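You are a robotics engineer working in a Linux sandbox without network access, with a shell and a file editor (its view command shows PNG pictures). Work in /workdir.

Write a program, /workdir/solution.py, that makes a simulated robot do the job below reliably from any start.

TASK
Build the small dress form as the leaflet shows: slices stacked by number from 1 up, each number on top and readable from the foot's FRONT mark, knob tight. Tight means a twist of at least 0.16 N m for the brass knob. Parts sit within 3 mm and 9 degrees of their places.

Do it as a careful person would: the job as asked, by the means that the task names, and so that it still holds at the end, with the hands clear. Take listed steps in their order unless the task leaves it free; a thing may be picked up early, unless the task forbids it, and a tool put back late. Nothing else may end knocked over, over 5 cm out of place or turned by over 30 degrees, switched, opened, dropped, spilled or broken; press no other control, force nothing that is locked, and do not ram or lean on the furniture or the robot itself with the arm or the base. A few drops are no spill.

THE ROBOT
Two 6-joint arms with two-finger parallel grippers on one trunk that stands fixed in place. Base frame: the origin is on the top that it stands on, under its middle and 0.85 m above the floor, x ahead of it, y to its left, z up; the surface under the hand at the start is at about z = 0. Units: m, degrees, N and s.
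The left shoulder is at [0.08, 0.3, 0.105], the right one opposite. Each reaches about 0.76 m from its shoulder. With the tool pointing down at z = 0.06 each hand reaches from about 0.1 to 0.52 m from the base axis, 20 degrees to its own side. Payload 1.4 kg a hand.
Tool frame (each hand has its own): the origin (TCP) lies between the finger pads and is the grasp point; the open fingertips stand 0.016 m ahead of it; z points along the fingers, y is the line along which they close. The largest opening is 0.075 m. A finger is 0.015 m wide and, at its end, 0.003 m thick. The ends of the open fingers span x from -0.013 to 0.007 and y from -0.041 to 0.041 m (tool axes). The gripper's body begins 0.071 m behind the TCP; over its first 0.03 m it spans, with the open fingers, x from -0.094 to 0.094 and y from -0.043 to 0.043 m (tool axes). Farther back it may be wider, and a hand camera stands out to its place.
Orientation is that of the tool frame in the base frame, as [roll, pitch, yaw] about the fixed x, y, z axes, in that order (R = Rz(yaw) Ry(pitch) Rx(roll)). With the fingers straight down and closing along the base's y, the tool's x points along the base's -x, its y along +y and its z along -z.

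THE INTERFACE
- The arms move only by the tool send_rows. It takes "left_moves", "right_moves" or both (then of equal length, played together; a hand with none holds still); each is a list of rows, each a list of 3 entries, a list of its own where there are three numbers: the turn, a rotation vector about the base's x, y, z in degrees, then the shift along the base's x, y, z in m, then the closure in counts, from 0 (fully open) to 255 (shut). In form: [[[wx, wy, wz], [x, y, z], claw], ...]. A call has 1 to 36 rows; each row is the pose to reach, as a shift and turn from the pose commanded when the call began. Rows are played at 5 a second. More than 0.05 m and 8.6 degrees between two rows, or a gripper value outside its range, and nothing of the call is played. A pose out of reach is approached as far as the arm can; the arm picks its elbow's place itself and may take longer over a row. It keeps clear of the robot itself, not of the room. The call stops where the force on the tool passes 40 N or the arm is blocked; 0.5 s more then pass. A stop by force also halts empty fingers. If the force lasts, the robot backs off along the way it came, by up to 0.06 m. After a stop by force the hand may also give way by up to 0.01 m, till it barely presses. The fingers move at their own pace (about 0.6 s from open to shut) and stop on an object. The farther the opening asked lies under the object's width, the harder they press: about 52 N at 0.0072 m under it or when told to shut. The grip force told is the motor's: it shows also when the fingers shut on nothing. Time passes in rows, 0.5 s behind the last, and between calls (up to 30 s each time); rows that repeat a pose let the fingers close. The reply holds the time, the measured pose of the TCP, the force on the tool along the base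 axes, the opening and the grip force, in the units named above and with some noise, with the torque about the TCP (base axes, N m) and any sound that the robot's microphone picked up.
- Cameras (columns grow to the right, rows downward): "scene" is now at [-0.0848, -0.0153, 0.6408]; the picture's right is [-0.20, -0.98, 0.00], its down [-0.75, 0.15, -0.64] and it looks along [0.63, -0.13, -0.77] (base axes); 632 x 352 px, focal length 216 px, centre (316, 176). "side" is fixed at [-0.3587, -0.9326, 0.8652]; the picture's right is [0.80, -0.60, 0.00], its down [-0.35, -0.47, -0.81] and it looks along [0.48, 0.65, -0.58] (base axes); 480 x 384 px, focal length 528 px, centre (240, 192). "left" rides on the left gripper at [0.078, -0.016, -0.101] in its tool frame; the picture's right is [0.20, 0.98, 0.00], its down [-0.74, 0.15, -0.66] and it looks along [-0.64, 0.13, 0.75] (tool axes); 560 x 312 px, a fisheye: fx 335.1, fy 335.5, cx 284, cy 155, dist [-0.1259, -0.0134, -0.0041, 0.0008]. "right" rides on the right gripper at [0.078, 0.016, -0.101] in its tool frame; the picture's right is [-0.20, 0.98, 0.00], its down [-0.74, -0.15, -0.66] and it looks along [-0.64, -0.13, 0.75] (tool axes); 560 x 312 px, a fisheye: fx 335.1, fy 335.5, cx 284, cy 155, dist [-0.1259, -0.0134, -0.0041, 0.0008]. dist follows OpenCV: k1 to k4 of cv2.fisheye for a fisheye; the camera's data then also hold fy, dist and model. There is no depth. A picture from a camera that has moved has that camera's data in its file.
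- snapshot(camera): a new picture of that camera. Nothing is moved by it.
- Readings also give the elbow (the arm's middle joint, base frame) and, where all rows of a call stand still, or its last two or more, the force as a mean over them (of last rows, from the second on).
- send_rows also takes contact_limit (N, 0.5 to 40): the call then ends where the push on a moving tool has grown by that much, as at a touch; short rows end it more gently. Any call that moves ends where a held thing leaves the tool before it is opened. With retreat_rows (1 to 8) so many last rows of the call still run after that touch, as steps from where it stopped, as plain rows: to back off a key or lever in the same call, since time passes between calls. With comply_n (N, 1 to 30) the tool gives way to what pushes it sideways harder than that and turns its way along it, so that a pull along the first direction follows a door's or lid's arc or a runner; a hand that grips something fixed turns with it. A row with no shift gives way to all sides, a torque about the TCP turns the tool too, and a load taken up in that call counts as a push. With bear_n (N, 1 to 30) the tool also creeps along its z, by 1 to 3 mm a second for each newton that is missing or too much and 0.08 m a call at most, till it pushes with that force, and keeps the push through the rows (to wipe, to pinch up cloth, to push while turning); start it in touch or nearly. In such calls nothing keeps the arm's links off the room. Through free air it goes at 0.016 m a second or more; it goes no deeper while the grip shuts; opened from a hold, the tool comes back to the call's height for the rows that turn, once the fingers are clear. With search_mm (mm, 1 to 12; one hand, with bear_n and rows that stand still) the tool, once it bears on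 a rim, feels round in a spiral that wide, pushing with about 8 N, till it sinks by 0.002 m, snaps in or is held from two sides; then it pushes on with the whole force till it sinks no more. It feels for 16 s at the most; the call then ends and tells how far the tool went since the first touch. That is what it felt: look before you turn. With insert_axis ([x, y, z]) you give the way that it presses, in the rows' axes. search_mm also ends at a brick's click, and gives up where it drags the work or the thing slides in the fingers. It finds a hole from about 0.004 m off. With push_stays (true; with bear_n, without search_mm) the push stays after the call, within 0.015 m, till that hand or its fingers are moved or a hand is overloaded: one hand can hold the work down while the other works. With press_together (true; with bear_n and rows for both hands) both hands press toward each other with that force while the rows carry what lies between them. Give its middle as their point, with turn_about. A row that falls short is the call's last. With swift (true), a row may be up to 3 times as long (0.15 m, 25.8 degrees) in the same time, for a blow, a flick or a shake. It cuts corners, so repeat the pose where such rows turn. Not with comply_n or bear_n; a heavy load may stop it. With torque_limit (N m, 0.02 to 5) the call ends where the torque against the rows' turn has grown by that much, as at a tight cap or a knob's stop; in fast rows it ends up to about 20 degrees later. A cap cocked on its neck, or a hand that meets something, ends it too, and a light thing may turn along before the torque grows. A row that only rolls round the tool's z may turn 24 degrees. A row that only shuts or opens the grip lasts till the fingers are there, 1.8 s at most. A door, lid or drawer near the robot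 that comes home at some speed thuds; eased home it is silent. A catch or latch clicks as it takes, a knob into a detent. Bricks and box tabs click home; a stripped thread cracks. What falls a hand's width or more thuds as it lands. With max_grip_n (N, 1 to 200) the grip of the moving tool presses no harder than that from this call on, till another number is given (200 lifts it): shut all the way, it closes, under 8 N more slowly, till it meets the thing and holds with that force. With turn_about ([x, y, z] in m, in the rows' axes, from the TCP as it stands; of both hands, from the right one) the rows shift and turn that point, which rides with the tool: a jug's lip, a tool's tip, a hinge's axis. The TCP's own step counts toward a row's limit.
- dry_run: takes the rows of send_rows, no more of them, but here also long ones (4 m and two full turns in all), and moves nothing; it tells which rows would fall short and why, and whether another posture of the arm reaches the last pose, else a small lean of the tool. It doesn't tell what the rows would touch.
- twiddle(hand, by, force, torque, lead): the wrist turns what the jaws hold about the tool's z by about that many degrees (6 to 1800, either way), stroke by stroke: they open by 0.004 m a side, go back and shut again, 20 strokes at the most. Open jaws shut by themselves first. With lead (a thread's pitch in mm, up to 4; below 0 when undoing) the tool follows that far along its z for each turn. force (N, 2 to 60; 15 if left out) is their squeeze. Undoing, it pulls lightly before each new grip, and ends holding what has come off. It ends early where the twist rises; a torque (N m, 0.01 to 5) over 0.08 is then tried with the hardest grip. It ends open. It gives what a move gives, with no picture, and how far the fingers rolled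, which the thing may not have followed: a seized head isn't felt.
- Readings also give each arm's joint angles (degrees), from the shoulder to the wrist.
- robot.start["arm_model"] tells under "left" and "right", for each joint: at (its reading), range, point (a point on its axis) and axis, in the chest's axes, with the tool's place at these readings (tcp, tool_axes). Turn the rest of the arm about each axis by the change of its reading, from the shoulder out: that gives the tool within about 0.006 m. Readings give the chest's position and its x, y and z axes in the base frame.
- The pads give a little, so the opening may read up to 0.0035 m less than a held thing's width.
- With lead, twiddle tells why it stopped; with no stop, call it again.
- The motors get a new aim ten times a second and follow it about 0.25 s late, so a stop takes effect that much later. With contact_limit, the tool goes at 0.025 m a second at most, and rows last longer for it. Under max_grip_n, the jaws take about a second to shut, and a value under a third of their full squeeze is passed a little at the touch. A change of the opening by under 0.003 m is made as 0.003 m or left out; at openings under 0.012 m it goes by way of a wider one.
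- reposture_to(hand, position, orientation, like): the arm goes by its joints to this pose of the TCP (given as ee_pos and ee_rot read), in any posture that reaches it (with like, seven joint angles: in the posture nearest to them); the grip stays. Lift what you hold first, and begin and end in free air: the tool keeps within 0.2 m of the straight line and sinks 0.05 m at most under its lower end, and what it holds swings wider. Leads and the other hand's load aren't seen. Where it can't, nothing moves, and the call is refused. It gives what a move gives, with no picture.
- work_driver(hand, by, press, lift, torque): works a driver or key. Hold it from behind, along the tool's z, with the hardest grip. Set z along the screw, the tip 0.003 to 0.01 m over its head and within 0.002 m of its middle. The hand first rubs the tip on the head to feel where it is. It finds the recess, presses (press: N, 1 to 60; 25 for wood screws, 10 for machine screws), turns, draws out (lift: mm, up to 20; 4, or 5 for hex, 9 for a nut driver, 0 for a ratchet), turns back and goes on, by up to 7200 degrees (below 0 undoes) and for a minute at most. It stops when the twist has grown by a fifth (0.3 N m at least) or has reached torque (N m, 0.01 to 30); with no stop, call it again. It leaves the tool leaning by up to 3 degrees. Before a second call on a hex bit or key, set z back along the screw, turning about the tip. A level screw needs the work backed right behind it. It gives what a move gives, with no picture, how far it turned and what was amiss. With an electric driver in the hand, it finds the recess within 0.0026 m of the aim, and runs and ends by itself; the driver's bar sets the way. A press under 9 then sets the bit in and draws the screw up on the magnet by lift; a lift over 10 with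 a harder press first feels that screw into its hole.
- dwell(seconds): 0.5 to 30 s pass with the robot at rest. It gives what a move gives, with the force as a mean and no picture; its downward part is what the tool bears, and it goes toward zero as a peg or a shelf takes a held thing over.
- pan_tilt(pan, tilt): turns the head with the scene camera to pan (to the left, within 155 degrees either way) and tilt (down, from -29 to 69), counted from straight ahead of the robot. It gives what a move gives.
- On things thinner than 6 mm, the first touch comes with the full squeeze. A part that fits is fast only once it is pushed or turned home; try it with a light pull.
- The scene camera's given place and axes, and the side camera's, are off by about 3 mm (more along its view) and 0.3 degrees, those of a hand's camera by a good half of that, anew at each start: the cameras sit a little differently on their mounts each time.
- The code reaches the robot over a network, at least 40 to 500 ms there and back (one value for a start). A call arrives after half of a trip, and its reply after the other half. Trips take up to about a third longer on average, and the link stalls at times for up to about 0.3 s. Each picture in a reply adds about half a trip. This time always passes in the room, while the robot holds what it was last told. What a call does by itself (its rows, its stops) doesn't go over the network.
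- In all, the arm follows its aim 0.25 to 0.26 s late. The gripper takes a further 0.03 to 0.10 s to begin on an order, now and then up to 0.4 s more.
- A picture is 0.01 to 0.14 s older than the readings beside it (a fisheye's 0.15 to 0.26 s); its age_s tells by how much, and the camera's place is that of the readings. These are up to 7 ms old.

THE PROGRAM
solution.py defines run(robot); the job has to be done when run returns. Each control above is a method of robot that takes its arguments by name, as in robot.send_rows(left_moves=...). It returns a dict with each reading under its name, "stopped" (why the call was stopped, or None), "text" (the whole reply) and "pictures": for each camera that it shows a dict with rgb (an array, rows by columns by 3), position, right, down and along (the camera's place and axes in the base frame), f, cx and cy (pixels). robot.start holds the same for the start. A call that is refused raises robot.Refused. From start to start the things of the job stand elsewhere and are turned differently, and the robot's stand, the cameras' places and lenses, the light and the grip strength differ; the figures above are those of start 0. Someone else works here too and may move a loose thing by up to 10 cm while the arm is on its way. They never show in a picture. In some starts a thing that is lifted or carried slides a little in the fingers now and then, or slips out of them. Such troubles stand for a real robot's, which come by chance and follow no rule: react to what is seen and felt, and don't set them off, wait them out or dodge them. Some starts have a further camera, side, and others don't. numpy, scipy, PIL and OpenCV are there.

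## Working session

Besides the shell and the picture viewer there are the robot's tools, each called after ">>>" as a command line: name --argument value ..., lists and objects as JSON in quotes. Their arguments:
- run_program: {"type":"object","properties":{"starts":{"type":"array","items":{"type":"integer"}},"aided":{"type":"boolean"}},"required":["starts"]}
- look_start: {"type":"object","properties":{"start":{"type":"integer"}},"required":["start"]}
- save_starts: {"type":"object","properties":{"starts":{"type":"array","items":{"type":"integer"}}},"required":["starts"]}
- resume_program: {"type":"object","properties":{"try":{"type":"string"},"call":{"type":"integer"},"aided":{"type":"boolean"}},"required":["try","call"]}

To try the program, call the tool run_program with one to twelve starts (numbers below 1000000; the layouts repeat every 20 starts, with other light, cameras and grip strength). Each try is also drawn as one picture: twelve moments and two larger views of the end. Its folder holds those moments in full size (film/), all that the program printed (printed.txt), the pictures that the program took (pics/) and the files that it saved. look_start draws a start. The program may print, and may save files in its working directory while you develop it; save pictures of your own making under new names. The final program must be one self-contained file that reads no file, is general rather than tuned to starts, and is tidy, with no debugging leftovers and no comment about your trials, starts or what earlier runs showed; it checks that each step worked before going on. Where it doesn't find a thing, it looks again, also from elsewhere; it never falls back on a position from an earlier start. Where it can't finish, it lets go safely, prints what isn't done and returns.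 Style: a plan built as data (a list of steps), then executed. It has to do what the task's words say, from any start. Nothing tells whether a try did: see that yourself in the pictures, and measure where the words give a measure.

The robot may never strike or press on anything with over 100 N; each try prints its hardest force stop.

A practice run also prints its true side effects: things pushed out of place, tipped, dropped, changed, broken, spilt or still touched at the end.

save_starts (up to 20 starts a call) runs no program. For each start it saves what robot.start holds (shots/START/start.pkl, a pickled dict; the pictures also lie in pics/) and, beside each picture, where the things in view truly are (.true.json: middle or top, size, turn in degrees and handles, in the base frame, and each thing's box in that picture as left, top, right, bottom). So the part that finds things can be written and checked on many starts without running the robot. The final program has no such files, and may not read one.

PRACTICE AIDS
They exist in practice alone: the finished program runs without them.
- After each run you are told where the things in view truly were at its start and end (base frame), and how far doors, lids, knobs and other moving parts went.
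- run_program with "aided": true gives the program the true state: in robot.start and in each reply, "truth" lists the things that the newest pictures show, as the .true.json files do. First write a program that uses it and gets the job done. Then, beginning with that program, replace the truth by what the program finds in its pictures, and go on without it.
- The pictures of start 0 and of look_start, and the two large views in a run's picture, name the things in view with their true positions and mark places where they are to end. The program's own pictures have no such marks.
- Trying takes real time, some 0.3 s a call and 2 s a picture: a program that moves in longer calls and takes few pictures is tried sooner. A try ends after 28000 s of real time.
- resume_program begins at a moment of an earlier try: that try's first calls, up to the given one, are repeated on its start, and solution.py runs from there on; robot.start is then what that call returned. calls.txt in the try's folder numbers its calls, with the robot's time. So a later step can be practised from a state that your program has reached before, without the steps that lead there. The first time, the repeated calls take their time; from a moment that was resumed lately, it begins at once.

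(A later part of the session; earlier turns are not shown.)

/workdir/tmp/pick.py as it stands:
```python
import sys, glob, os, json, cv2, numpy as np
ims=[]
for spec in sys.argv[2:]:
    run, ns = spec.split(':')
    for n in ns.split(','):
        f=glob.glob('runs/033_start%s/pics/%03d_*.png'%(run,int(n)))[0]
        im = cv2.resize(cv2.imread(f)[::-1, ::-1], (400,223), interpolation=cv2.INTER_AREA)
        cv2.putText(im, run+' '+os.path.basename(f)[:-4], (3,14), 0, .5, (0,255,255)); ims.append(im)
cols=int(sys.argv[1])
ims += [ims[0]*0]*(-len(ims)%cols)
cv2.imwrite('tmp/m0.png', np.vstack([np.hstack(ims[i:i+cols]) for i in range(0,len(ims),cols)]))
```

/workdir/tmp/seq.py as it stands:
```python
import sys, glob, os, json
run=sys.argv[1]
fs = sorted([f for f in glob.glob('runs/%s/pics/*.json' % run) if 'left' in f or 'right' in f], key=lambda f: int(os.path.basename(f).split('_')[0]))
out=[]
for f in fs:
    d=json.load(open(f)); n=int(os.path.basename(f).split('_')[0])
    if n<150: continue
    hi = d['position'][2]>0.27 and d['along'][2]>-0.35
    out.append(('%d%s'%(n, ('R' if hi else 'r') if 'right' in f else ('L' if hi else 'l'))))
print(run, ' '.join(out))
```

View /workdir/tmp/m0.png

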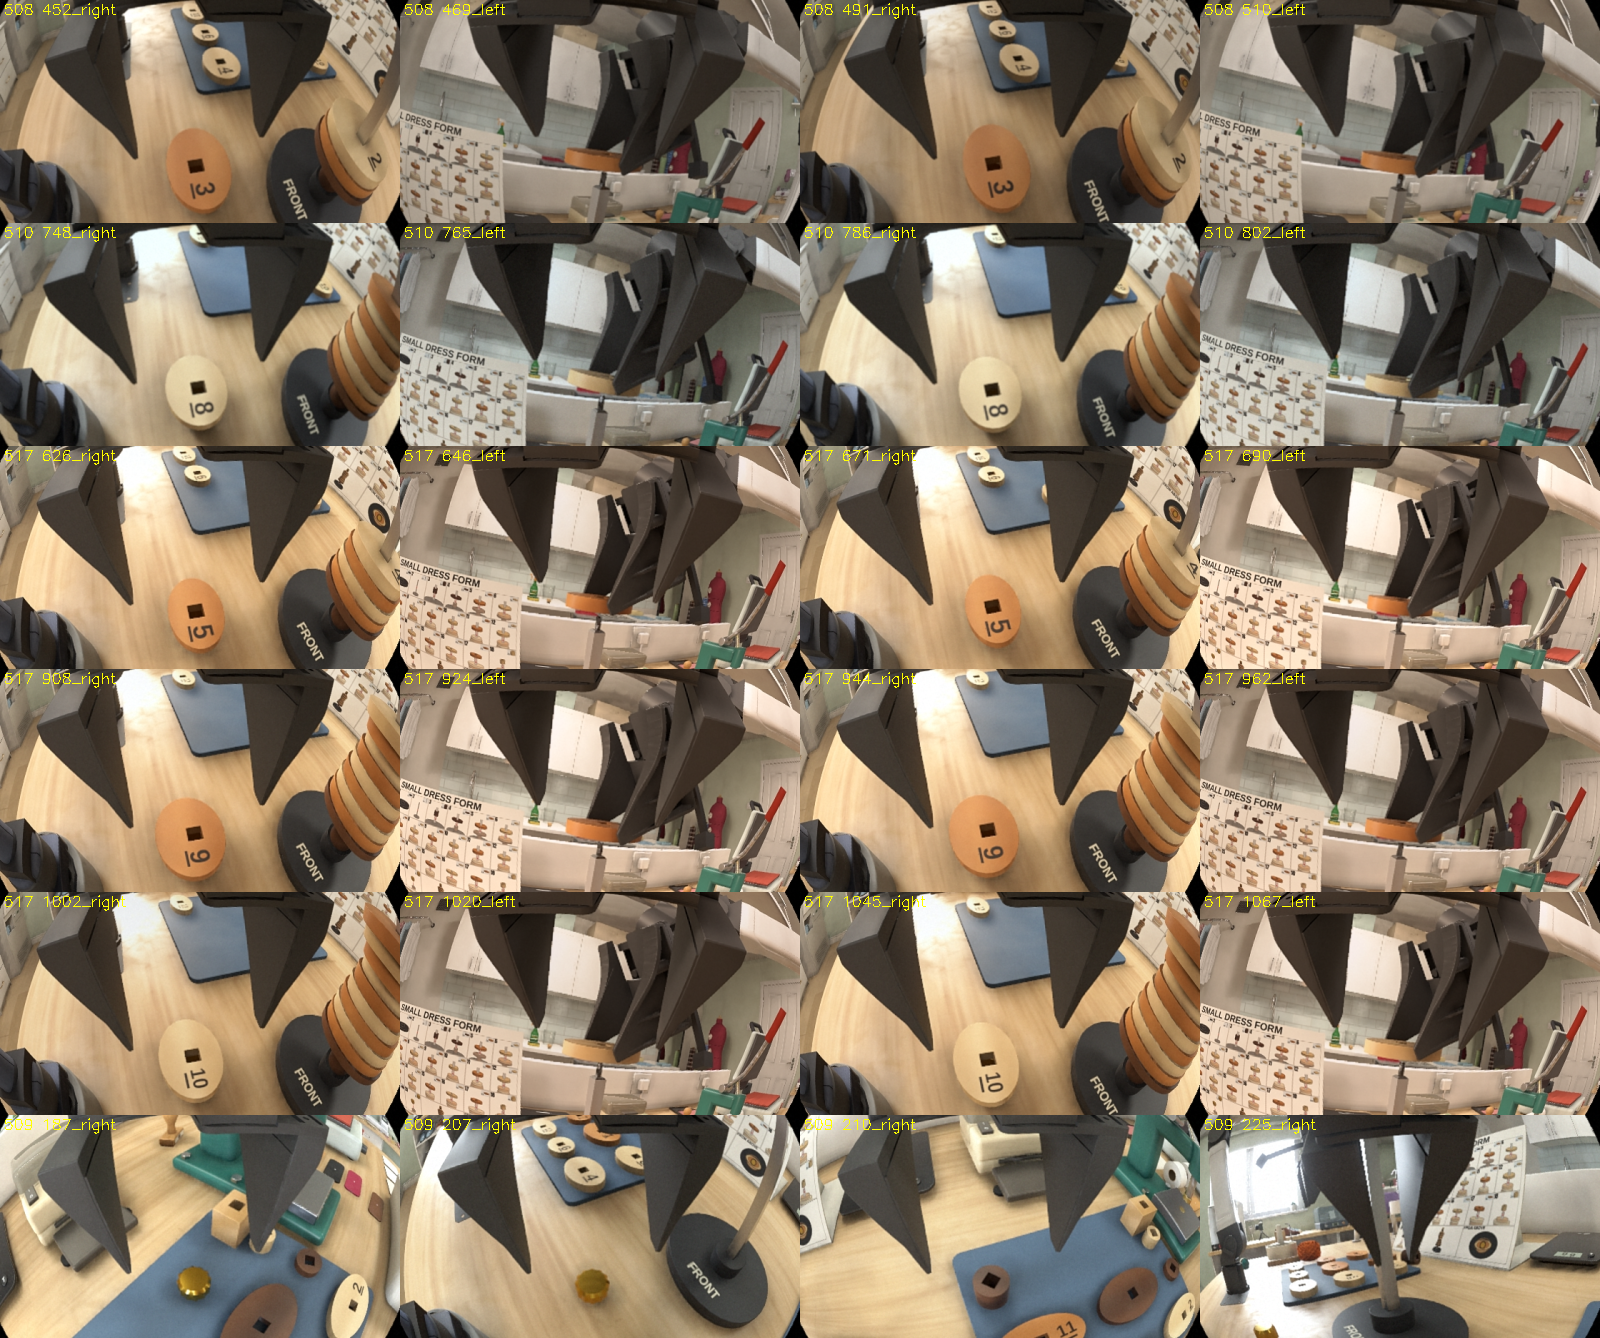

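```bash
cd /workdir; python tmp/pick.py 4 509:225,229,244,247,258,262,266,287,297,301,304,324 536:1126,1129,1141,1145,1159,1163,1177,1180,1198,1216,1227,1247; cp tmp/m0.png tmp/m1.png; python tmp/seq.py 033_start515;  python tmp/seq.py 033_start511; python tmp/pick.py 4 517:190,204,208,210,223,225,227,230,248,253 536:212,217,233,244,247,251
```

```text
033_start515 161l 163l 167l 169l 179L 187r 207r 210r 229r 237R 239R 241L 243R 246L 264r 269r 286r 294R 297R 299L 302R 304L 323l 326l 342r 351R 353R 355L 357R 359L 377r 382r 398r 407R 409R 411L 428l 431l 450r 459R 463R 465L 467R 469L 472R 474L 490l 493l 510r 517R 521R 523L 525R 527L 542r 546r 564r 573R 575R 577L 579R 581L 597l 601l 617r 625R 628R 630L 632R 634L 649l 652l 670r 678R 681R 684L 686R 688L 703l 706l 722r 730R 733R 735L 737R 739L 754r 757r 774r 783R 787R 789L 791R 793L 810R 812L 814R 816L 832l 835l 853r 861R 865R 867L 880r 883r 898r 907R 909R 911L 914R 916L 930l 933l 949r 959R 962R 964L 966R 968L 982l 985l 1004r 1013R 1015R 1017L 1029r 1032r 1045r 1048r 1051r 1053r 1055r 1057r 1059r 1061r 1063r 1065r 1067r 1071r 1074r 1092r 1101R 1103R 1105L 1107R 1109L 1121r 1124r 1140r 1150R 1152R 1154L 1157R 1159L 1174R 1176L 1188r 1195R 1198R 1200L 1202R 1204L 1210R 1212L 1217R 1219L 1223R 1225L 1227R 1229L 1371L
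033_start511 150r 166l 168l 173l 175l 186L 194r 213r 218r 236r 245R 249R 252L 270r 274r 292r 300R 302R 304L 322l 325l 336l 339l 342l 344l 347l 349l 351l 353l 355l 357l 359l 364l 367l 383l 385l 387l 389l 391l 393l 395l 397l 400l 404l 407l 424r 431R 434R 436L 438R 440L 442R 444L 461r 464r 483r 490R 492R 494L 497R 499L 515l 518l 537r 545R 547R 549L 551R 553L 570l 573l 590r 598R 600R 602L 605R 607L 622r 626r 641r 648R 650R 652L 654R 657L 673l 676l 693r 700R 703R 705L 708R 710L 726l 730l 748r 756R 759R 761L 763R 765L 780l 783l 799r 806R 808R 810L 813R 815L 830r 833r 848r 855R 857R 859L 863R 865L 880R 882L 884R 886L 901l 904l 923r 930R 932R 934L 937R 939L 953r 956r 972r 979R 981R 983L 986R 988L 1003l 1006l 1023r 1031R 1035R 1037L 1040R 1043L 1057l 1060l 1076r 1085R 1088R 1091L 1093R 1095L 1107r 1110r 1126r 1128r 1130r 1132r 1134r 1136r 1138r 1140r 1142r 1145r 1149r 1167r 1176R 1179R 1181L 1183R 1185L 1203r 1206r 1222r 1232R 1235R 1237L 1241R 1243L 1255r 1263R 1265R 1267L 1271R 1273L 1277R 1279L 1430L
```

View /workdir/tmp/m1.png

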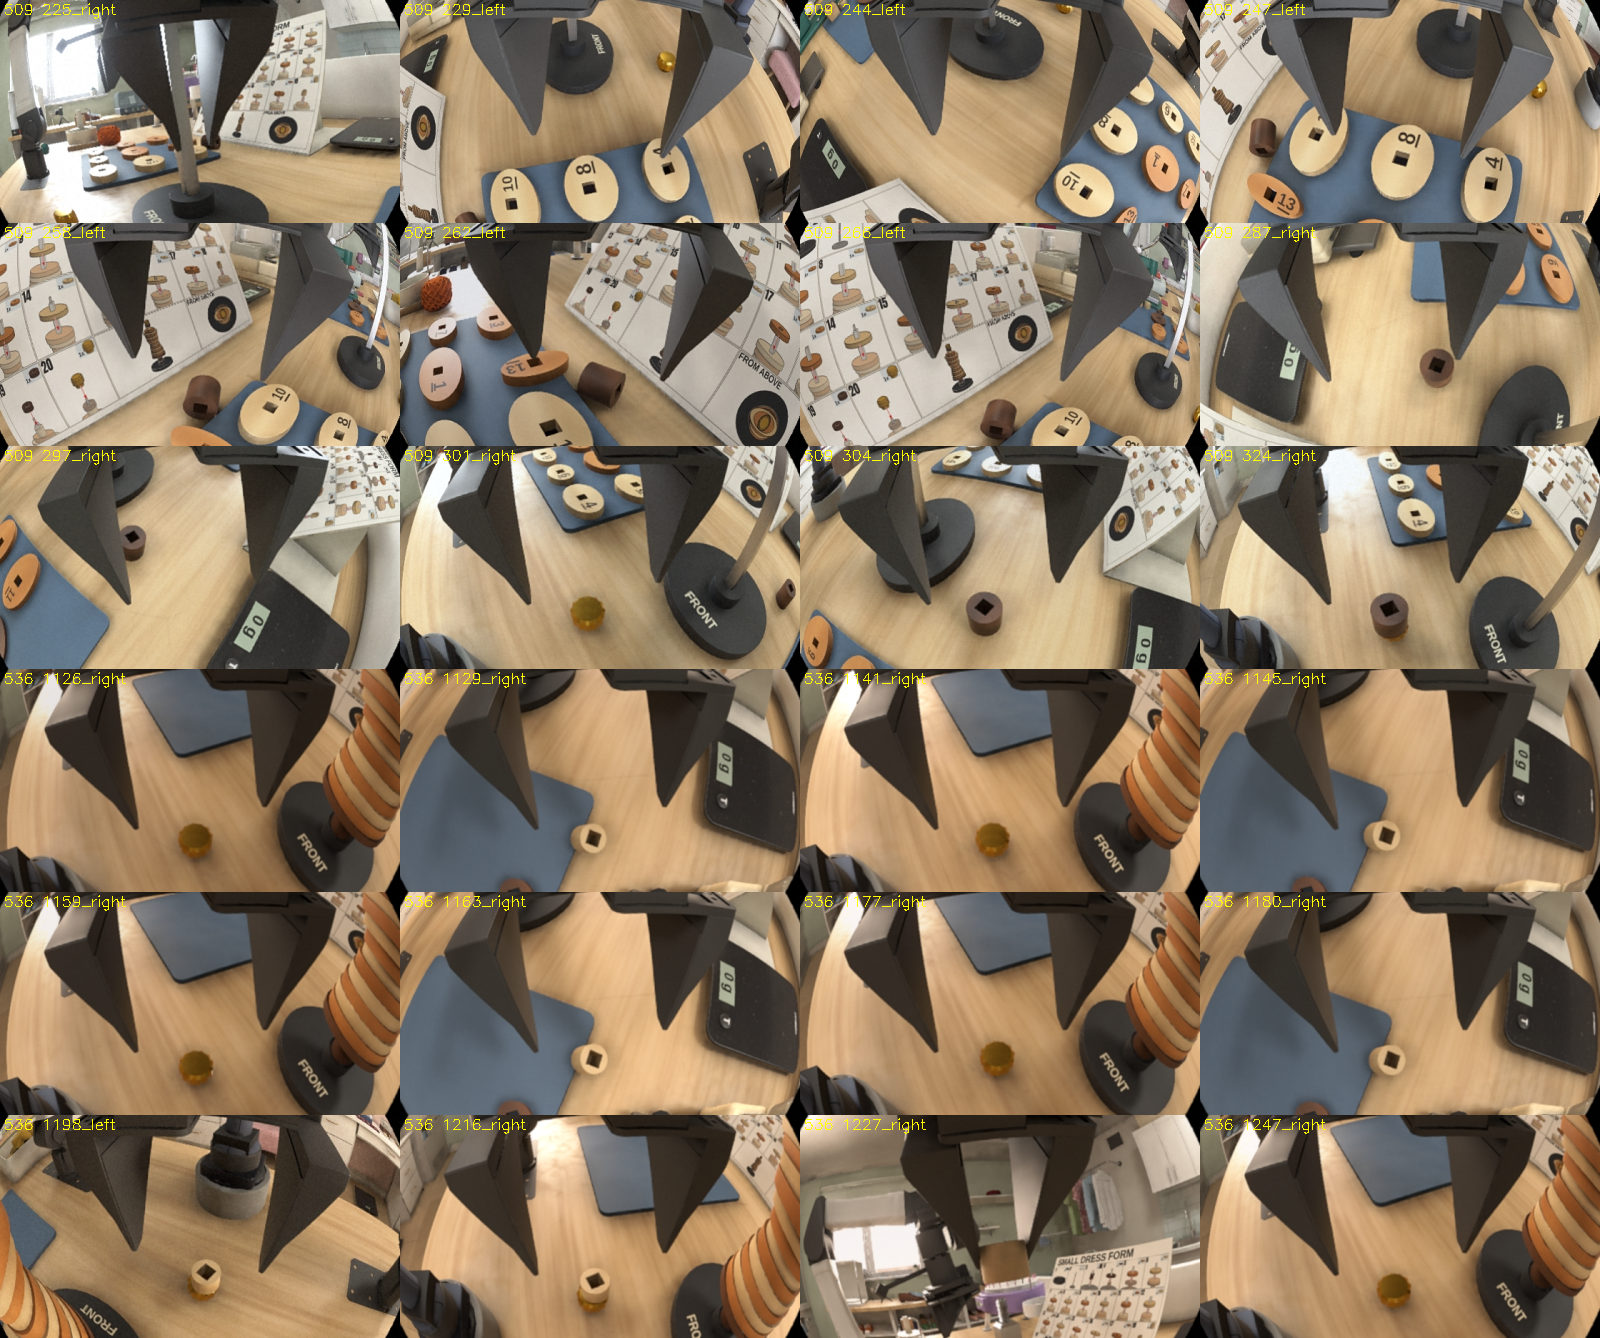

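View /workdir/tmp/m0.png

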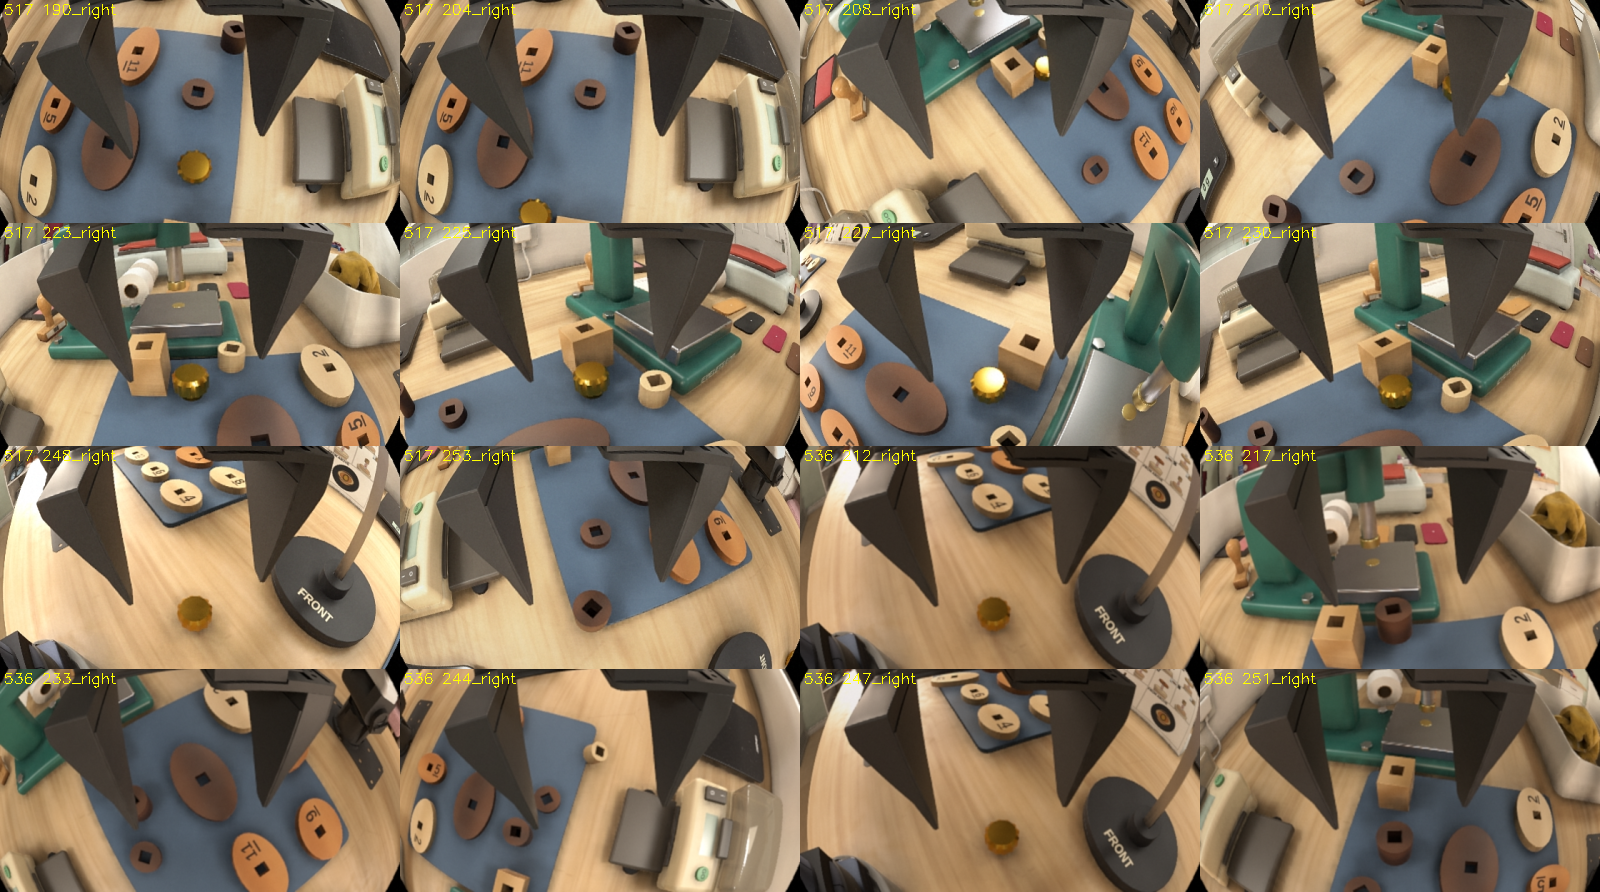

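```bash
cd /workdir; python tmp/pick.py 4 511:322,325,336,339,357,364,367,383,397,400,404,407 511:1107,1110,1126,1140,1145,1149,1167 515:1029,1032,1045,1048,1063,1067,1071,1074,1092
```

```text
(no output)
```

View /workdir/tmp/m0.png

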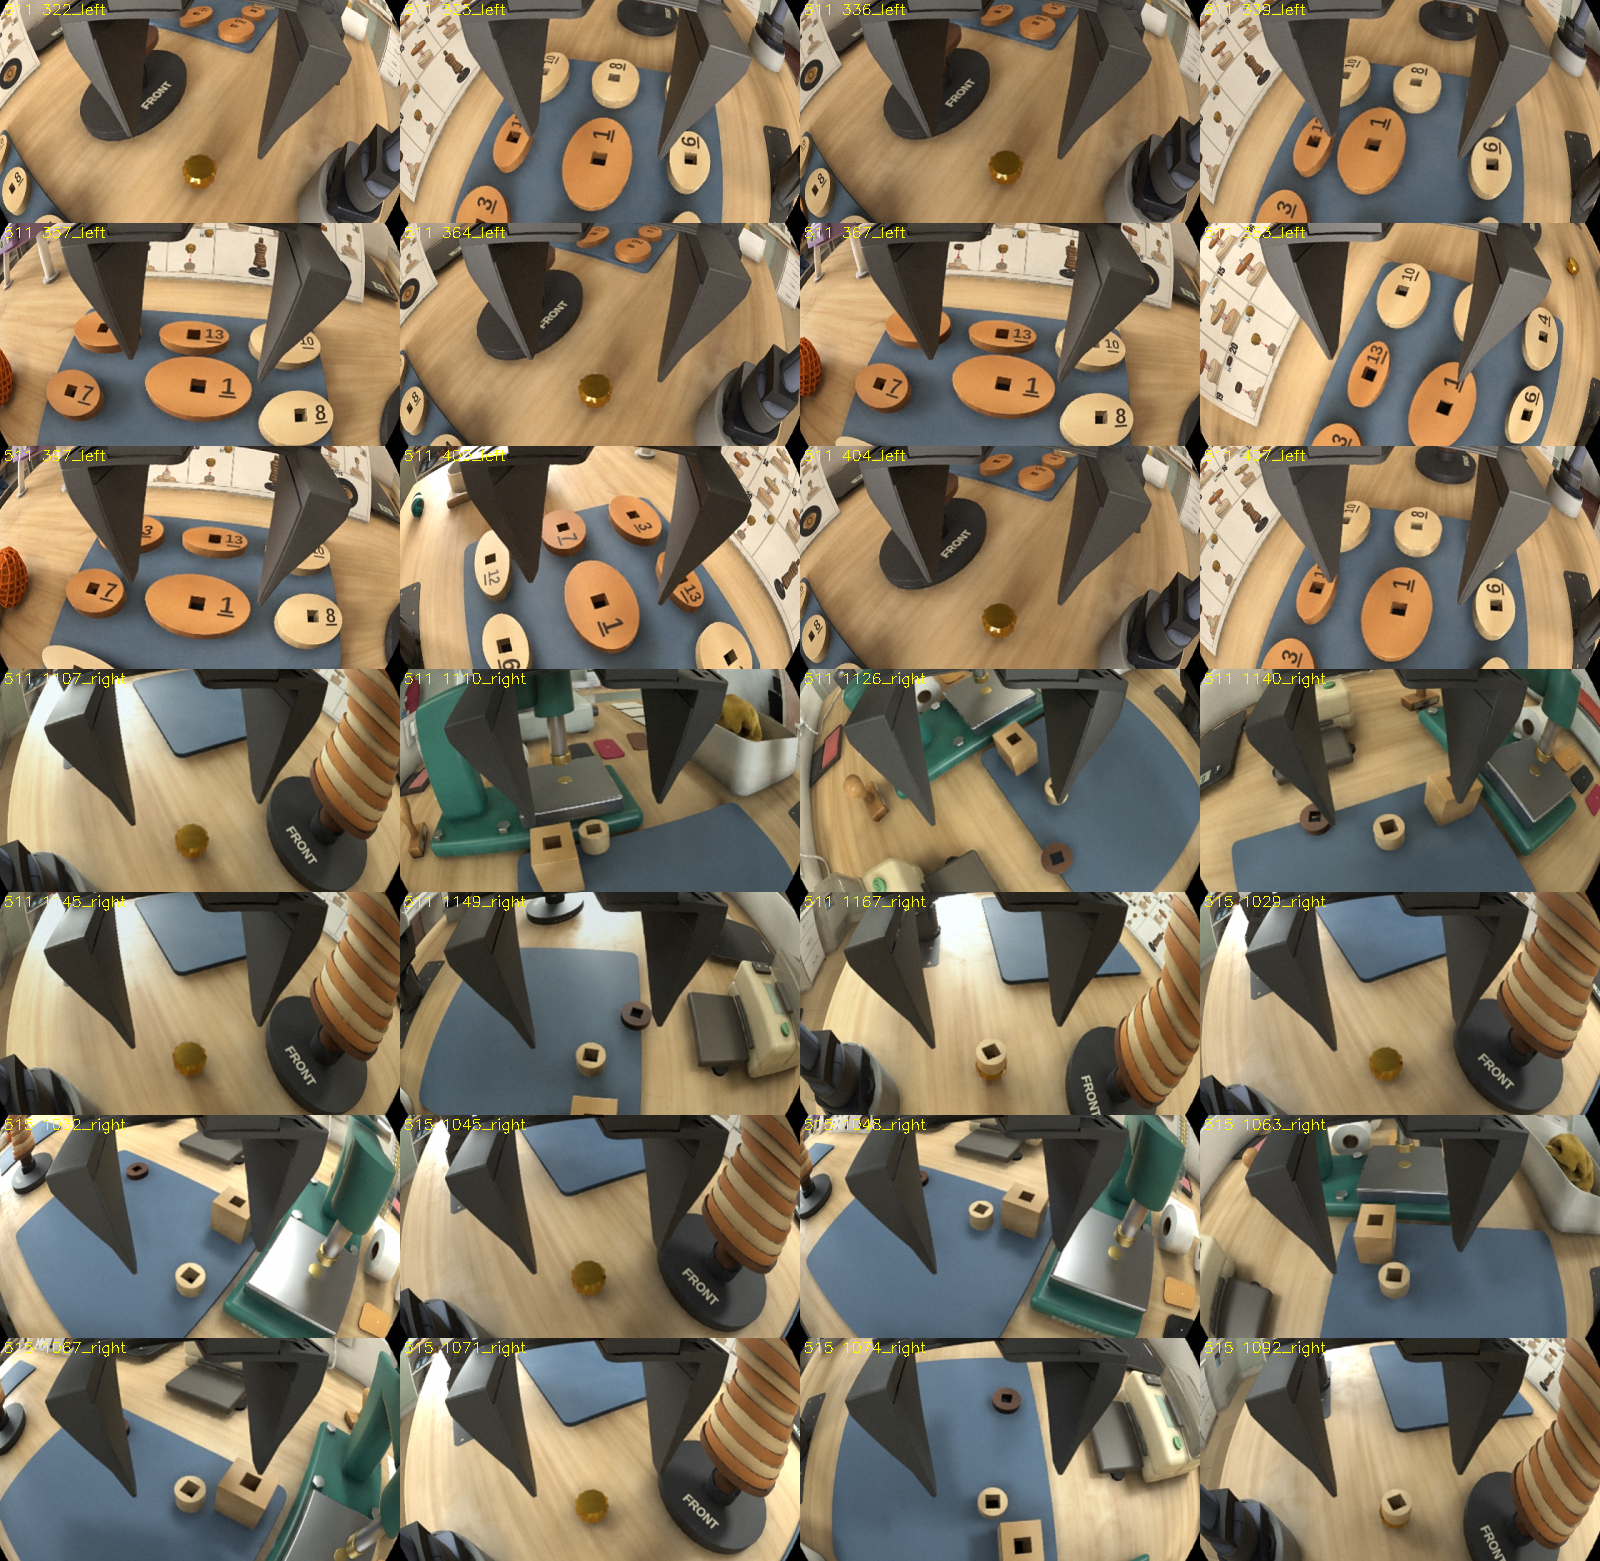

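>>> run_program --starts '[520,521,522,523,525,527,532,539]' --aided false

```text
start 520: the program ran to its end; ended at 3750 s after 1223 calls; force stops 0; side effects: none; picture: runs/034_start520/film.png
truly, at the start (base frame, m): dress form foot middle [0.285, -0.02, 0.018], turned -90.0 degrees; square spine middle [0.39, -0.427, 0.142], turned -90.0 degrees; thick column middle [0.422, -0.221, 0.023], turned -108.0 degrees; oval hem plate middle [0.305, -0.347, 0.013], turned -90.0 degrees; plywood slice middle [0.294, 0.287, 0.014], turned -90.0 degrees; plywood slice middle [0.222, -0.414, 0.014], turned -90.0 degrees; plywood slice middle [0.377, 0.379, 0.014], turned -90.0 degrees; plywood slice middle [0.211, 0.185, 0.014], turned -90.0 degrees; plywood slice middle [0.222, -0.317, 0.014], turned -90.0 degrees; plywood slice middle [0.211, 0.274, 0.014], turned -90.0 degrees; plywood slice middle [0.294, 0.387, 0.014], turned -90.0 degrees; plywood slice middle [0.297, 0.164, 0.014], turned 94.0 degrees; plywood slice middle [0.222, -0.225, 0.014], turned -90.0 degrees; plywood slice middle [0.377, 0.188, 0.014], turned -90.0 degrees; plywood slice middle [0.305, -0.234, 0.014], turned -90.0 degrees; plywood slice middle [0.211, 0.373, 0.014], turned -90.0 degrees
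truly, at the end (base frame, m): dress form foot middle [0.285, -0.02, 0.018], turned -90.0 degrees; square spine middle [0.285, -0.02, 0.142], turned -2.0 degrees; thick column middle [0.285, -0.02, 0.051], turned 90.0 degrees; oval hem plate middle [0.285, -0.02, 0.07], turned 90.0 degrees; plywood slice middle [0.286, -0.02, 0.081], turned -90.0 degrees; plywood slice middle [0.287, -0.02, 0.093], turned -90.0 degrees; plywood slice middle [0.287, -0.02, 0.105], turned -90.0 degrees; plywood slice middle [0.286, -0.02, 0.116], turned -90.0 degrees; plywood slice middle [0.285, -0.02, 0.128], turned -90.0 degrees; plywood slice middle [0.285, -0.02, 0.14], turned -90.0 degrees; plywood slice middle [0.284, -0.02, 0.152], turned -90.0 degrees; plywood slice middle [0.283, -0.02, 0.164], turned -90.0 degrees; plywood slice middle [0.281, -0.02, 0.176], turned -90.0 degrees; plywood slice middle [0.283, -0.02, 0.188], turned -90.0 degrees; plywood slice middle [0.285, -0.02, 0.2], turned -90.0 degrees; plywood slice middle [0.286, -0.02, 0.212], turned -90.0 degrees
The dress form is built and its knob is tight.

start 521: the program ran to its end; ended at 3759 s after 1302 calls; force stops 0; side effects: none; picture: runs/034_start521/film.png
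truly, at the start (base frame, m): dress form foot middle [0.27, -0.027, 0.018], turned -83.0 degrees; square spine middle [0.39, -0.427, 0.142], turned -90.0 degrees; thick column middle [0.39, -0.222, 0.023], turned -90.0 degrees; oval hem plate middle [0.305, -0.347, 0.013], turned -90.0 degrees; plywood slice middle [0.305, 0.289, 0.014], turned -90.0 degrees; plywood slice middle [0.222, -0.414, 0.014], turned -90.0 degrees; plywood slice middle [0.388, 0.38, 0.014], turned -90.0 degrees; plywood slice middle [0.222, 0.187, 0.014], turned -90.0 degrees; plywood slice middle [0.222, -0.317, 0.014], turned -90.0 degrees; plywood slice middle [0.205, 0.268, 0.014], turned -13.0 degrees; plywood slice middle [0.305, 0.389, 0.014], turned -90.0 degrees; plywood slice middle [0.305, 0.185, 0.014], turned -90.0 degrees; plywood slice middle [0.222, -0.225, 0.014], turned -90.0 degrees; plywood slice middle [0.388, 0.189, 0.014], turned -90.0 degrees; plywood slice middle [0.305, -0.234, 0.014], turned -90.0 degrees; plywood slice middle [0.222, 0.374, 0.014], turned -90.0 degrees
truly, at the end (base frame, m): dress form foot middle [0.27, -0.026, 0.018], turned -83.0 degrees; square spine middle [0.27, -0.026, 0.142], turned 4.0 degrees; thick column middle [0.27, -0.026, 0.051], turned 97.0 degrees; oval hem plate middle [0.27, -0.026, 0.07], turned 97.0 degrees; plywood slice middle [0.271, -0.026, 0.081], turned -83.0 degrees; plywood slice middle [0.272, -0.026, 0.093], turned -83.0 degrees; plywood slice middle [0.272, -0.026, 0.105], turned -83.0 degrees; plywood slice middle [0.271, -0.026, 0.116], turned -83.0 degrees; plywood slice middle [0.27, -0.026, 0.128], turned -83.0 degrees; plywood slice middle [0.27, -0.026, 0.14], turned -83.0 degrees; plywood slice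 middle [0.269, -0.026, 0.152], turned -83.0 degrees; plywood slice middle [0.268, -0.026, 0.164], turned -83.0 degrees; plywood slice middle [0.266, -0.026, 0.176], turned -83.0 degrees; plywood slice middle [0.268, -0.026, 0.188], turned -83.0 degrees; plywood slice middle [0.27, -0.026, 0.2], turned -83.0 degrees; plywood slice middle [0.271, -0.026, 0.212], turned -83.0 degrees
The dress form is built and its knob is tight.

start 522: the program ran to its end; ended at 3943 s after 1279 calls; force stops 0; side effects: none; picture: runs/034_start522/film.png
truly, at the start (base frame, m): dress form foot middle [0.285, -0.02, 0.018], turned -90.0 degrees; square spine middle [0.39, -0.427, 0.142], turned -90.0 degrees; thick column middle [0.403, -0.197, 0.023], turned 99.0 degrees; oval hem plate middle [0.305, -0.347, 0.013], turned -90.0 degrees; plywood slice middle [0.305, 0.289, 0.014], turned -90.0 degrees; plywood slice middle [0.222, -0.414, 0.014], turned -90.0 degrees; plywood slice middle [0.406, 0.382, 0.014], turned 73.0 degrees; plywood slice middle [0.222, 0.187, 0.014], turned -90.0 degrees; plywood slice middle [0.222, -0.317, 0.014], turned -90.0 degrees; plywood slice middle [0.222, 0.276, 0.014], turned -90.0 degrees; plywood slice middle [0.305, 0.389, 0.014], turned -90.0 degrees; plywood slice middle [0.305, 0.185, 0.014], turned -90.0 degrees; plywood slice middle [0.222, -0.225, 0.014], turned -90.0 degrees; plywood slice middle [0.388, 0.189, 0.014], turned -90.0 degrees; plywood slice middle [0.305, -0.234, 0.014], turned -90.0 degrees; plywood slice middle [0.222, 0.374, 0.014], turned -90.0 degrees
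truly, at the end (base frame, m): dress form foot middle [0.285, -0.02, 0.018], turned -90.0 degrees; square spine middle [0.285, -0.02, 0.142], turned -3.0 degrees; thick column middle [0.285, -0.02, 0.051], turned -2.0 degrees; oval hem plate middle [0.285, -0.02, 0.07], turned 88.0 degrees; plywood slice middle [0.286, -0.02, 0.081], turned -92.0 degrees; plywood slice middle [0.287, -0.02, 0.093], turned -92.0 degrees; plywood slice middle [0.287, -0.02, 0.105], turned -92.0 degrees; plywood slice middle [0.286, -0.02, 0.116], turned -92.0 degrees; plywood slice middle [0.285, -0.02, 0.128], turned -92.0 degrees; plywood slice middle [0.285, -0.019, 0.14], turned -92.0 degrees; plywood slice middle [0.284, -0.019, 0.152], turned -92.0 degrees; plywood slice middle [0.283, -0.019, 0.164], turned -92.0 degrees; plywood slice middle [0.281, -0.019, 0.176], turned -92.0 degrees; plywood slice middle [0.283, -0.019, 0.188], turned -92.0 degrees; plywood slice middle [0.285, -0.019, 0.2], turned -92.0 degrees; plywood slice middle [0.286, -0.019, 0.212], turned -92.0 degrees
The dress form is built and its knob is tight.

start 523: the program ran to its end; ended at 6714 s after 2185 calls; force stops 0; side effects: df neck on the floor; picture: runs/034_start523/film.png
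truly, at the start (base frame, m): dress form foot middle [0.274, -0.038, 0.018], turned -92.0 degrees; square spine middle [0.39, -0.427, 0.142], turned -90.0 degrees; thick column middle [0.39, -0.222, 0.023], turned -90.0 degrees; oval hem plate middle [0.305, -0.347, 0.013], turned -90.0 degrees; plywood slice middle [0.305, 0.289, 0.014], turned -90.0 degrees; plywood slice middle [0.222, -0.414, 0.014], turned -90.0 degrees; plywood slice middle [0.388, 0.38, 0.014], turned -90.0 degrees; plywood slice middle [0.222, 0.187, 0.014], turned -90.0 degrees; plywood slice middle [0.222, -0.317, 0.014], turned -90.0 degrees; plywood slice middle [0.222, 0.276, 0.014], turned -90.0 degrees; plywood slice middle [0.305, 0.389, 0.014], turned -90.0 degrees; plywood slice middle [0.305, 0.185, 0.014], turned -90.0 degrees; plywood slice middle [0.227, -0.212, 0.014], turned 0.0 degrees; plywood slice middle [0.404, 0.172, 0.014], turned 64.0 degrees; plywood slice middle [0.305, -0.234, 0.014], turned -90.0 degrees; plywood slice middle [0.222, 0.374, 0.014], turned -90.0 degrees
truly, at the end (base frame, m): dress form foot middle [0.195, -0.025, 0.018], turned -85.0 degrees; square spine middle [0.188, -0.128, 0.032], turned -75.0 degrees; thick column middle [0.318, -0.111, 0.028], turned 105.0 degrees; oval hem plate middle [0.276, -0.116, 0.03], turned 98.0 degrees; plywood slice middle [0.265, -0.118, 0.031], turned -82.0 degrees; plywood slice middle [0.253, -0.12, 0.032], turned -82.0 degrees; plywood slice middle [0.241, -0.122, 0.033], turned -82.0 degrees; plywood slice middle [0.228, -0.123, 0.032], turned -82.0 degrees; plywood slice middle [0.215, -0.125, 0.031], turned -82.0 degrees; plywood slice middle [0.203, -0.127, 0.032], turned -82.0 degrees; plywood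 slice middle [0.19, -0.128, 0.031], turned -82.0 degrees; plywood slice middle [0.179, -0.13, 0.03], turned -82.0 degrees; plywood slice middle [0.166, -0.131, 0.029], turned -82.0 degrees; plywood slice middle [0.153, -0.133, 0.031], turned -82.0 degrees; plywood slice middle [0.139, -0.136, 0.033], turned -82.0 degrees; plywood slice middle [0.126, -0.138, 0.035], turned -82.0 degrees
stack cap: the knob was not found
stack cap: the fingers did not get around the knob
stack cap: the fingers did not get around the knob
stack cap: the knob was not found
stack cap: the knob was not found
stack cap: the knob was not found
stack cap: the knob was not found
stack cap: the knob was not found
Not done: stack cap, set_knob, screw, recover, check_knob

start 525: the program ran to its end; ended at 4119 s after 1282 calls; force stops 0; side effects: none; picture: runs/034_start525/film.png
truly, at the start (base frame, m): dress form foot middle [0.274, -0.038, 0.018], turned -91.0 degrees; square spine middle [0.39, -0.427, 0.142], turned -90.0 degrees; thick column middle [0.398, -0.198, 0.023], turned -10.0 degrees; oval hem plate middle [0.305, -0.347, 0.013], turned -90.0 degrees; plywood slice middle [0.305, 0.289, 0.014], turned -90.0 degrees; plywood slice middle [0.222, -0.414, 0.014], turned -90.0 degrees; plywood slice middle [0.388, 0.38, 0.014], turned -90.0 degrees; plywood slice middle [0.222, 0.187, 0.014], turned -90.0 degrees; plywood slice middle [0.222, -0.317, 0.014], turned -90.0 degrees; plywood slice middle [0.222, 0.276, 0.014], turned -90.0 degrees; plywood slice middle [0.305, 0.389, 0.014], turned -90.0 degrees; plywood slice middle [0.305, 0.185, 0.014], turned -90.0 degrees; plywood slice middle [0.222, -0.225, 0.014], turned -90.0 degrees;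 plywood slice middle [0.388, 0.189, 0.014], turned -90.0 degrees; plywood slice middle [0.305, -0.234, 0.014], turned -90.0 degrees; plywood slice middle [0.222, 0.374, 0.014], turned -90.0 degrees
truly, at the end (base frame, m): dress form foot middle [0.274, -0.038, 0.018], turned -91.0 degrees; square spine middle [0.273, -0.038, 0.142], turned -3.0 degrees; thick column middle [0.274, -0.038, 0.051], turned -92.0 degrees; oval hem plate middle [0.274, -0.038, 0.07], turned 88.0 degrees; plywood slice middle [0.275, -0.038, 0.081], turned -92.0 degrees; plywood slice middle [0.276, -0.038, 0.093], turned -93.0 degrees; plywood slice middle [0.276, -0.038, 0.105], turned -93.0 degrees; plywood slice middle [0.274, -0.038, 0.116], turned -93.0 degrees; plywood slice middle [0.273, -0.038, 0.128], turned -92.0 degrees; plywood slice middle [0.273, -0.038, 0.14], turned -92.0 degrees; plywood slice middle [0.272, -0.038, 0.152], turned -92.0 degrees; plywood slice middle [0.271, -0.038, 0.164], turned -94.0 degrees; plywood slice middle [0.269, -0.038, 0.176], turned -92.0 degrees; plywood slice middle [0.271, -0.038, 0.188], turned -93.0 degrees; plywood slice middle [0.273, -0.038, 0.2], turned -92.0 degrees; plywood slice middle [0.274, -0.038, 0.212], turned -93.0 degrees
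stack slice 2: the slice 2 stuck on the spine
stack slice 12: the slice 12 stuck on the spine
The dress form is built and its knob is tight.

start 527: the program ran to its end; ended at 4131 s after 1426 calls; force stops 0; side effects: none; picture: runs/034_start527/film.png
truly, at the start (base frame, m): dress form foot middle [0.272, -0.024, 0.018], turned -88.0 degrees; square spine middle [0.39, -0.427, 0.142], turned -90.0 degrees; thick column middle [0.438, -0.447, 0.02], turned 25.0 degrees; oval hem plate middle [0.305, -0.347, 0.013], turned -90.0 degrees; plywood slice middle [0.305, 0.289, 0.014], turned -90.0 degrees; plywood slice middle [0.222, -0.414, 0.014], turned -90.0 degrees; plywood slice middle [0.388, 0.38, 0.014], turned -90.0 degrees; plywood slice middle [0.222, 0.187, 0.014], turned -90.0 degrees; plywood slice middle [0.222, -0.317, 0.014], turned -90.0 degrees; plywood slice middle [0.222, 0.276, 0.014], turned -90.0 degrees; plywood slice middle [0.305, 0.389, 0.014], turned -90.0 degrees; plywood slice middle [0.305, 0.185, 0.014], turned -90.0 degrees; plywood slice middle [0.222, -0.225, 0.014], turned -90.0 degrees; plywood slice middle [0.388, 0.189, 0.014], turned -90.0 degrees; plywood slice middle [0.305, -0.234, 0.014], turned -90.0 degrees; plywood slice middle [0.222, 0.374, 0.014], turned -90.0 degrees
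truly, at the end (base frame, m): dress form foot middle [0.272, -0.024, 0.018], turned -89.0 degrees; square spine middle [0.272, -0.024, 0.142], turned -1.0 degrees; thick column middle [0.272, -0.024, 0.051], turned 91.0 degrees; oval hem plate middle [0.272, -0.024, 0.07], turned 91.0 degrees; plywood slice middle [0.273, -0.024, 0.081], turned -89.0 degrees; plywood slice middle [0.274, -0.024, 0.093], turned -89.0 degrees; plywood slice middle [0.274, -0.024, 0.105], turned -89.0 degrees; plywood slice middle [0.273, -0.024, 0.116], turned -89.0 degrees; plywood slice middle [0.272, -0.024, 0.128], turned -89.0 degrees; plywood slice middle [0.272, -0.024, 0.14], turned -89.0 degrees; plywood slice middle [0.271, -0.024, 0.152], turned -89.0 degrees; plywood slice middle [0.27, -0.024, 0.164], turned -89.0 degrees; plywood slice middle [0.268, -0.024, 0.176], turned -89.0 degrees; plywood slice middle [0.27, -0.024, 0.188], turned -89.0 degrees; plywood slice middle [0.272, -0.024, 0.2], turned -89.0 degrees; plywood slice middle [0.273, -0.024, 0.212], turned -89.0 degrees
stack column: the fingers did not get around the column
stack column: the right arm was stopped
The dress form is built and its knob is tight.

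start 532: the program ran to its end; ended at 328 s after 153 calls; force stops 0; side effects: none; picture: runs/034_start532/film.png
truly, at the start (base frame, m): dress form foot middle [0.276, -0.039, 0.018], turned -91.0 degrees; square spine middle [0.39, -0.427, 0.142], turned -90.0 degrees; thick column middle [0.374, -0.193, 0.023], turned -46.0 degrees; oval hem plate middle [0.305, -0.347, 0.013], turned -90.0 degrees; plywood slice middle [0.305, 0.289, 0.014], turned -90.0 degrees; plywood slice middle [0.222, -0.414, 0.014], turned -90.0 degrees; plywood slice middle [0.388, 0.38, 0.014], turned -90.0 degrees; plywood slice middle [0.222, 0.187, 0.014], turned -90.0 degrees; plywood slice middle [0.222, -0.317, 0.014], turned -90.0 degrees; plywood slice middle [0.222, 0.276, 0.014], turned -90.0 degrees; plywood slice middle [0.304, 0.403, 0.014], turned -97.0 degrees; plywood slice middle [0.305, 0.185, 0.014], turned -90.0 degrees; plywood slice middle [0.209, -0.22, 0.014], turned 10.0 degrees; plywood slice middle [0.388, 0.189, 0.014], turned -90.0 degrees; plywood slice middle [0.305, -0.234, 0.014], turned -90.0 degrees; plywood slice middle [0.222, 0.374, 0.014], turned -90.0 degrees
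truly, at the end (base frame, m): dress form foot middle [0.344, -0.044, 0.018], turned -63.0 degrees; square spine middle [0.194, -0.052, 0.006], turned -150.0 degrees; thick column middle [0.374, -0.193, 0.023], turned -46.0 degrees; oval hem plate middle [0.305, -0.347, 0.013], turned -90.0 degrees; plywood slice middle [0.305, 0.289, 0.014], turned -90.0 degrees; plywood slice middle [0.222, -0.415, 0.014], turned -90.0 degrees; plywood slice middle [0.388, 0.38, 0.014], turned -90.0 degrees; plywood slice middle [0.222, 0.187, 0.014], turned -90.0 degrees; plywood slice middle [0.222, -0.318, 0.014], turned -90.0 degrees; plywood slice middle [0.222, 0.276, 0.014], turned -90.0 degrees; plywood slice middle [0.304, 0.403, 0.014], turned -97.0 degrees; plywood slice middle [0.305, 0.185, 0.014], turned -90.0 degrees; plywood slice middle [0.209, -0.22, 0.014], turned 10.0 degrees; plywood slice middle [0.388, 0.189, 0.014], turned -90.0 degrees; plywood slice middle [0.305, -0.234, 0.014], turned -90.0 degrees; plywood slice middle [0.222, 0.374, 0.014], turned -90.0 degrees
plant: the right hand cannot reach
plant: the right hand cannot reach
plant: the right hand cannot reach
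plant: the right hand cannot reach
plant: the right hand cannot reach
plant: the right hand cannot reach
plant: the right hand cannot reach
plant: the right hand cannot reach
Not done: plant, find_all, stack column, stack hem, stack slice 1, stack slice 2, stack slice 3, stack slice 4, stack slice 5, stack slice 6, stack slice 7, stack slice 8, stack slice 9, stack slice 10, stack slice 11, stack slice 12, stack slice 13, stack neck, stack cap, set_knob, screw, recover, check_knob

start 539: the program ran to its end; ended at 3904 s after 1280 calls; force stops 0; side effects: none; picture: runs/034_start539/film.png
truly, at the start (base frame, m): dress form foot middle [0.276, -0.03, 0.018], turned -92.0 degrees; square spine middle [0.39, -0.427, 0.142], turned -90.0 degrees; thick column middle [0.378, -0.197, 0.023], turned 76.0 degrees; oval hem plate middle [0.305, -0.347, 0.013], turned -90.0 degrees; plywood slice middle [0.305, 0.289, 0.014], turned -90.0 degrees; plywood slice middle [0.222, -0.414, 0.014], turned -90.0 degrees; plywood slice middle [0.404, 0.388, 0.014], turned 135.0 degrees; plywood slice middle [0.222, 0.187, 0.014], turned -90.0 degrees; plywood slice middle [0.222, -0.317, 0.014], turned -90.0 degrees; plywood slice middle [0.222, 0.276, 0.014], turned -90.0 degrees; plywood slice middle [0.305, 0.389, 0.014], turned -90.0 degrees; plywood slice middle [0.305, 0.185, 0.014], turned -90.0 degrees; plywood slice middle [0.222, -0.225, 0.014], turned -90.0 degrees; plywood slice middle [0.388, 0.189, 0.014], turned -90.0 degrees; plywood slice middle [0.305, -0.234, 0.014], turned -90.0 degrees; plywood slice middle [0.222, 0.374, 0.014], turned -90.0 degrees
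truly, at the end (base frame, m): dress form foot middle [0.276, -0.03, 0.018], turned -92.0 degrees; square spine middle [0.276, -0.03, 0.142], turned -5.0 degrees; thick column middle [0.276, -0.03, 0.051], turned -94.0 degrees; oval hem plate middle [0.276, -0.03, 0.07], turned 86.0 degrees; plywood slice middle [0.277, -0.03, 0.081], turned -94.0 degrees; plywood slice middle [0.278, -0.03, 0.093], turned -94.0 degrees; plywood slice middle [0.278, -0.03, 0.105], turned -94.0 degrees; plywood slice middle [0.277, -0.03, 0.116], turned -94.0 degrees; plywood slice middle [0.276, -0.029, 0.128], turned -94.0 degrees; plywood slice middle [0.276, -0.029, 0.14], turned -94.0 degrees; plywood slice middle [0.275, -0.029, 0.152], turned -94.0 degrees; plywood slice middle [0.274, -0.029, 0.164], turned -94.0 degrees; plywood slice middle [0.272, -0.029, 0.176], turned -94.0 degrees; plywood slice middle [0.274, -0.029, 0.188], turned -94.0 degrees; plywood slice middle [0.276, -0.029, 0.2], turned -94.0 degrees; plywood slice middle [0.277, -0.029, 0.212], turned -94.0 degrees
The dress form is built and its knob is tight.
```

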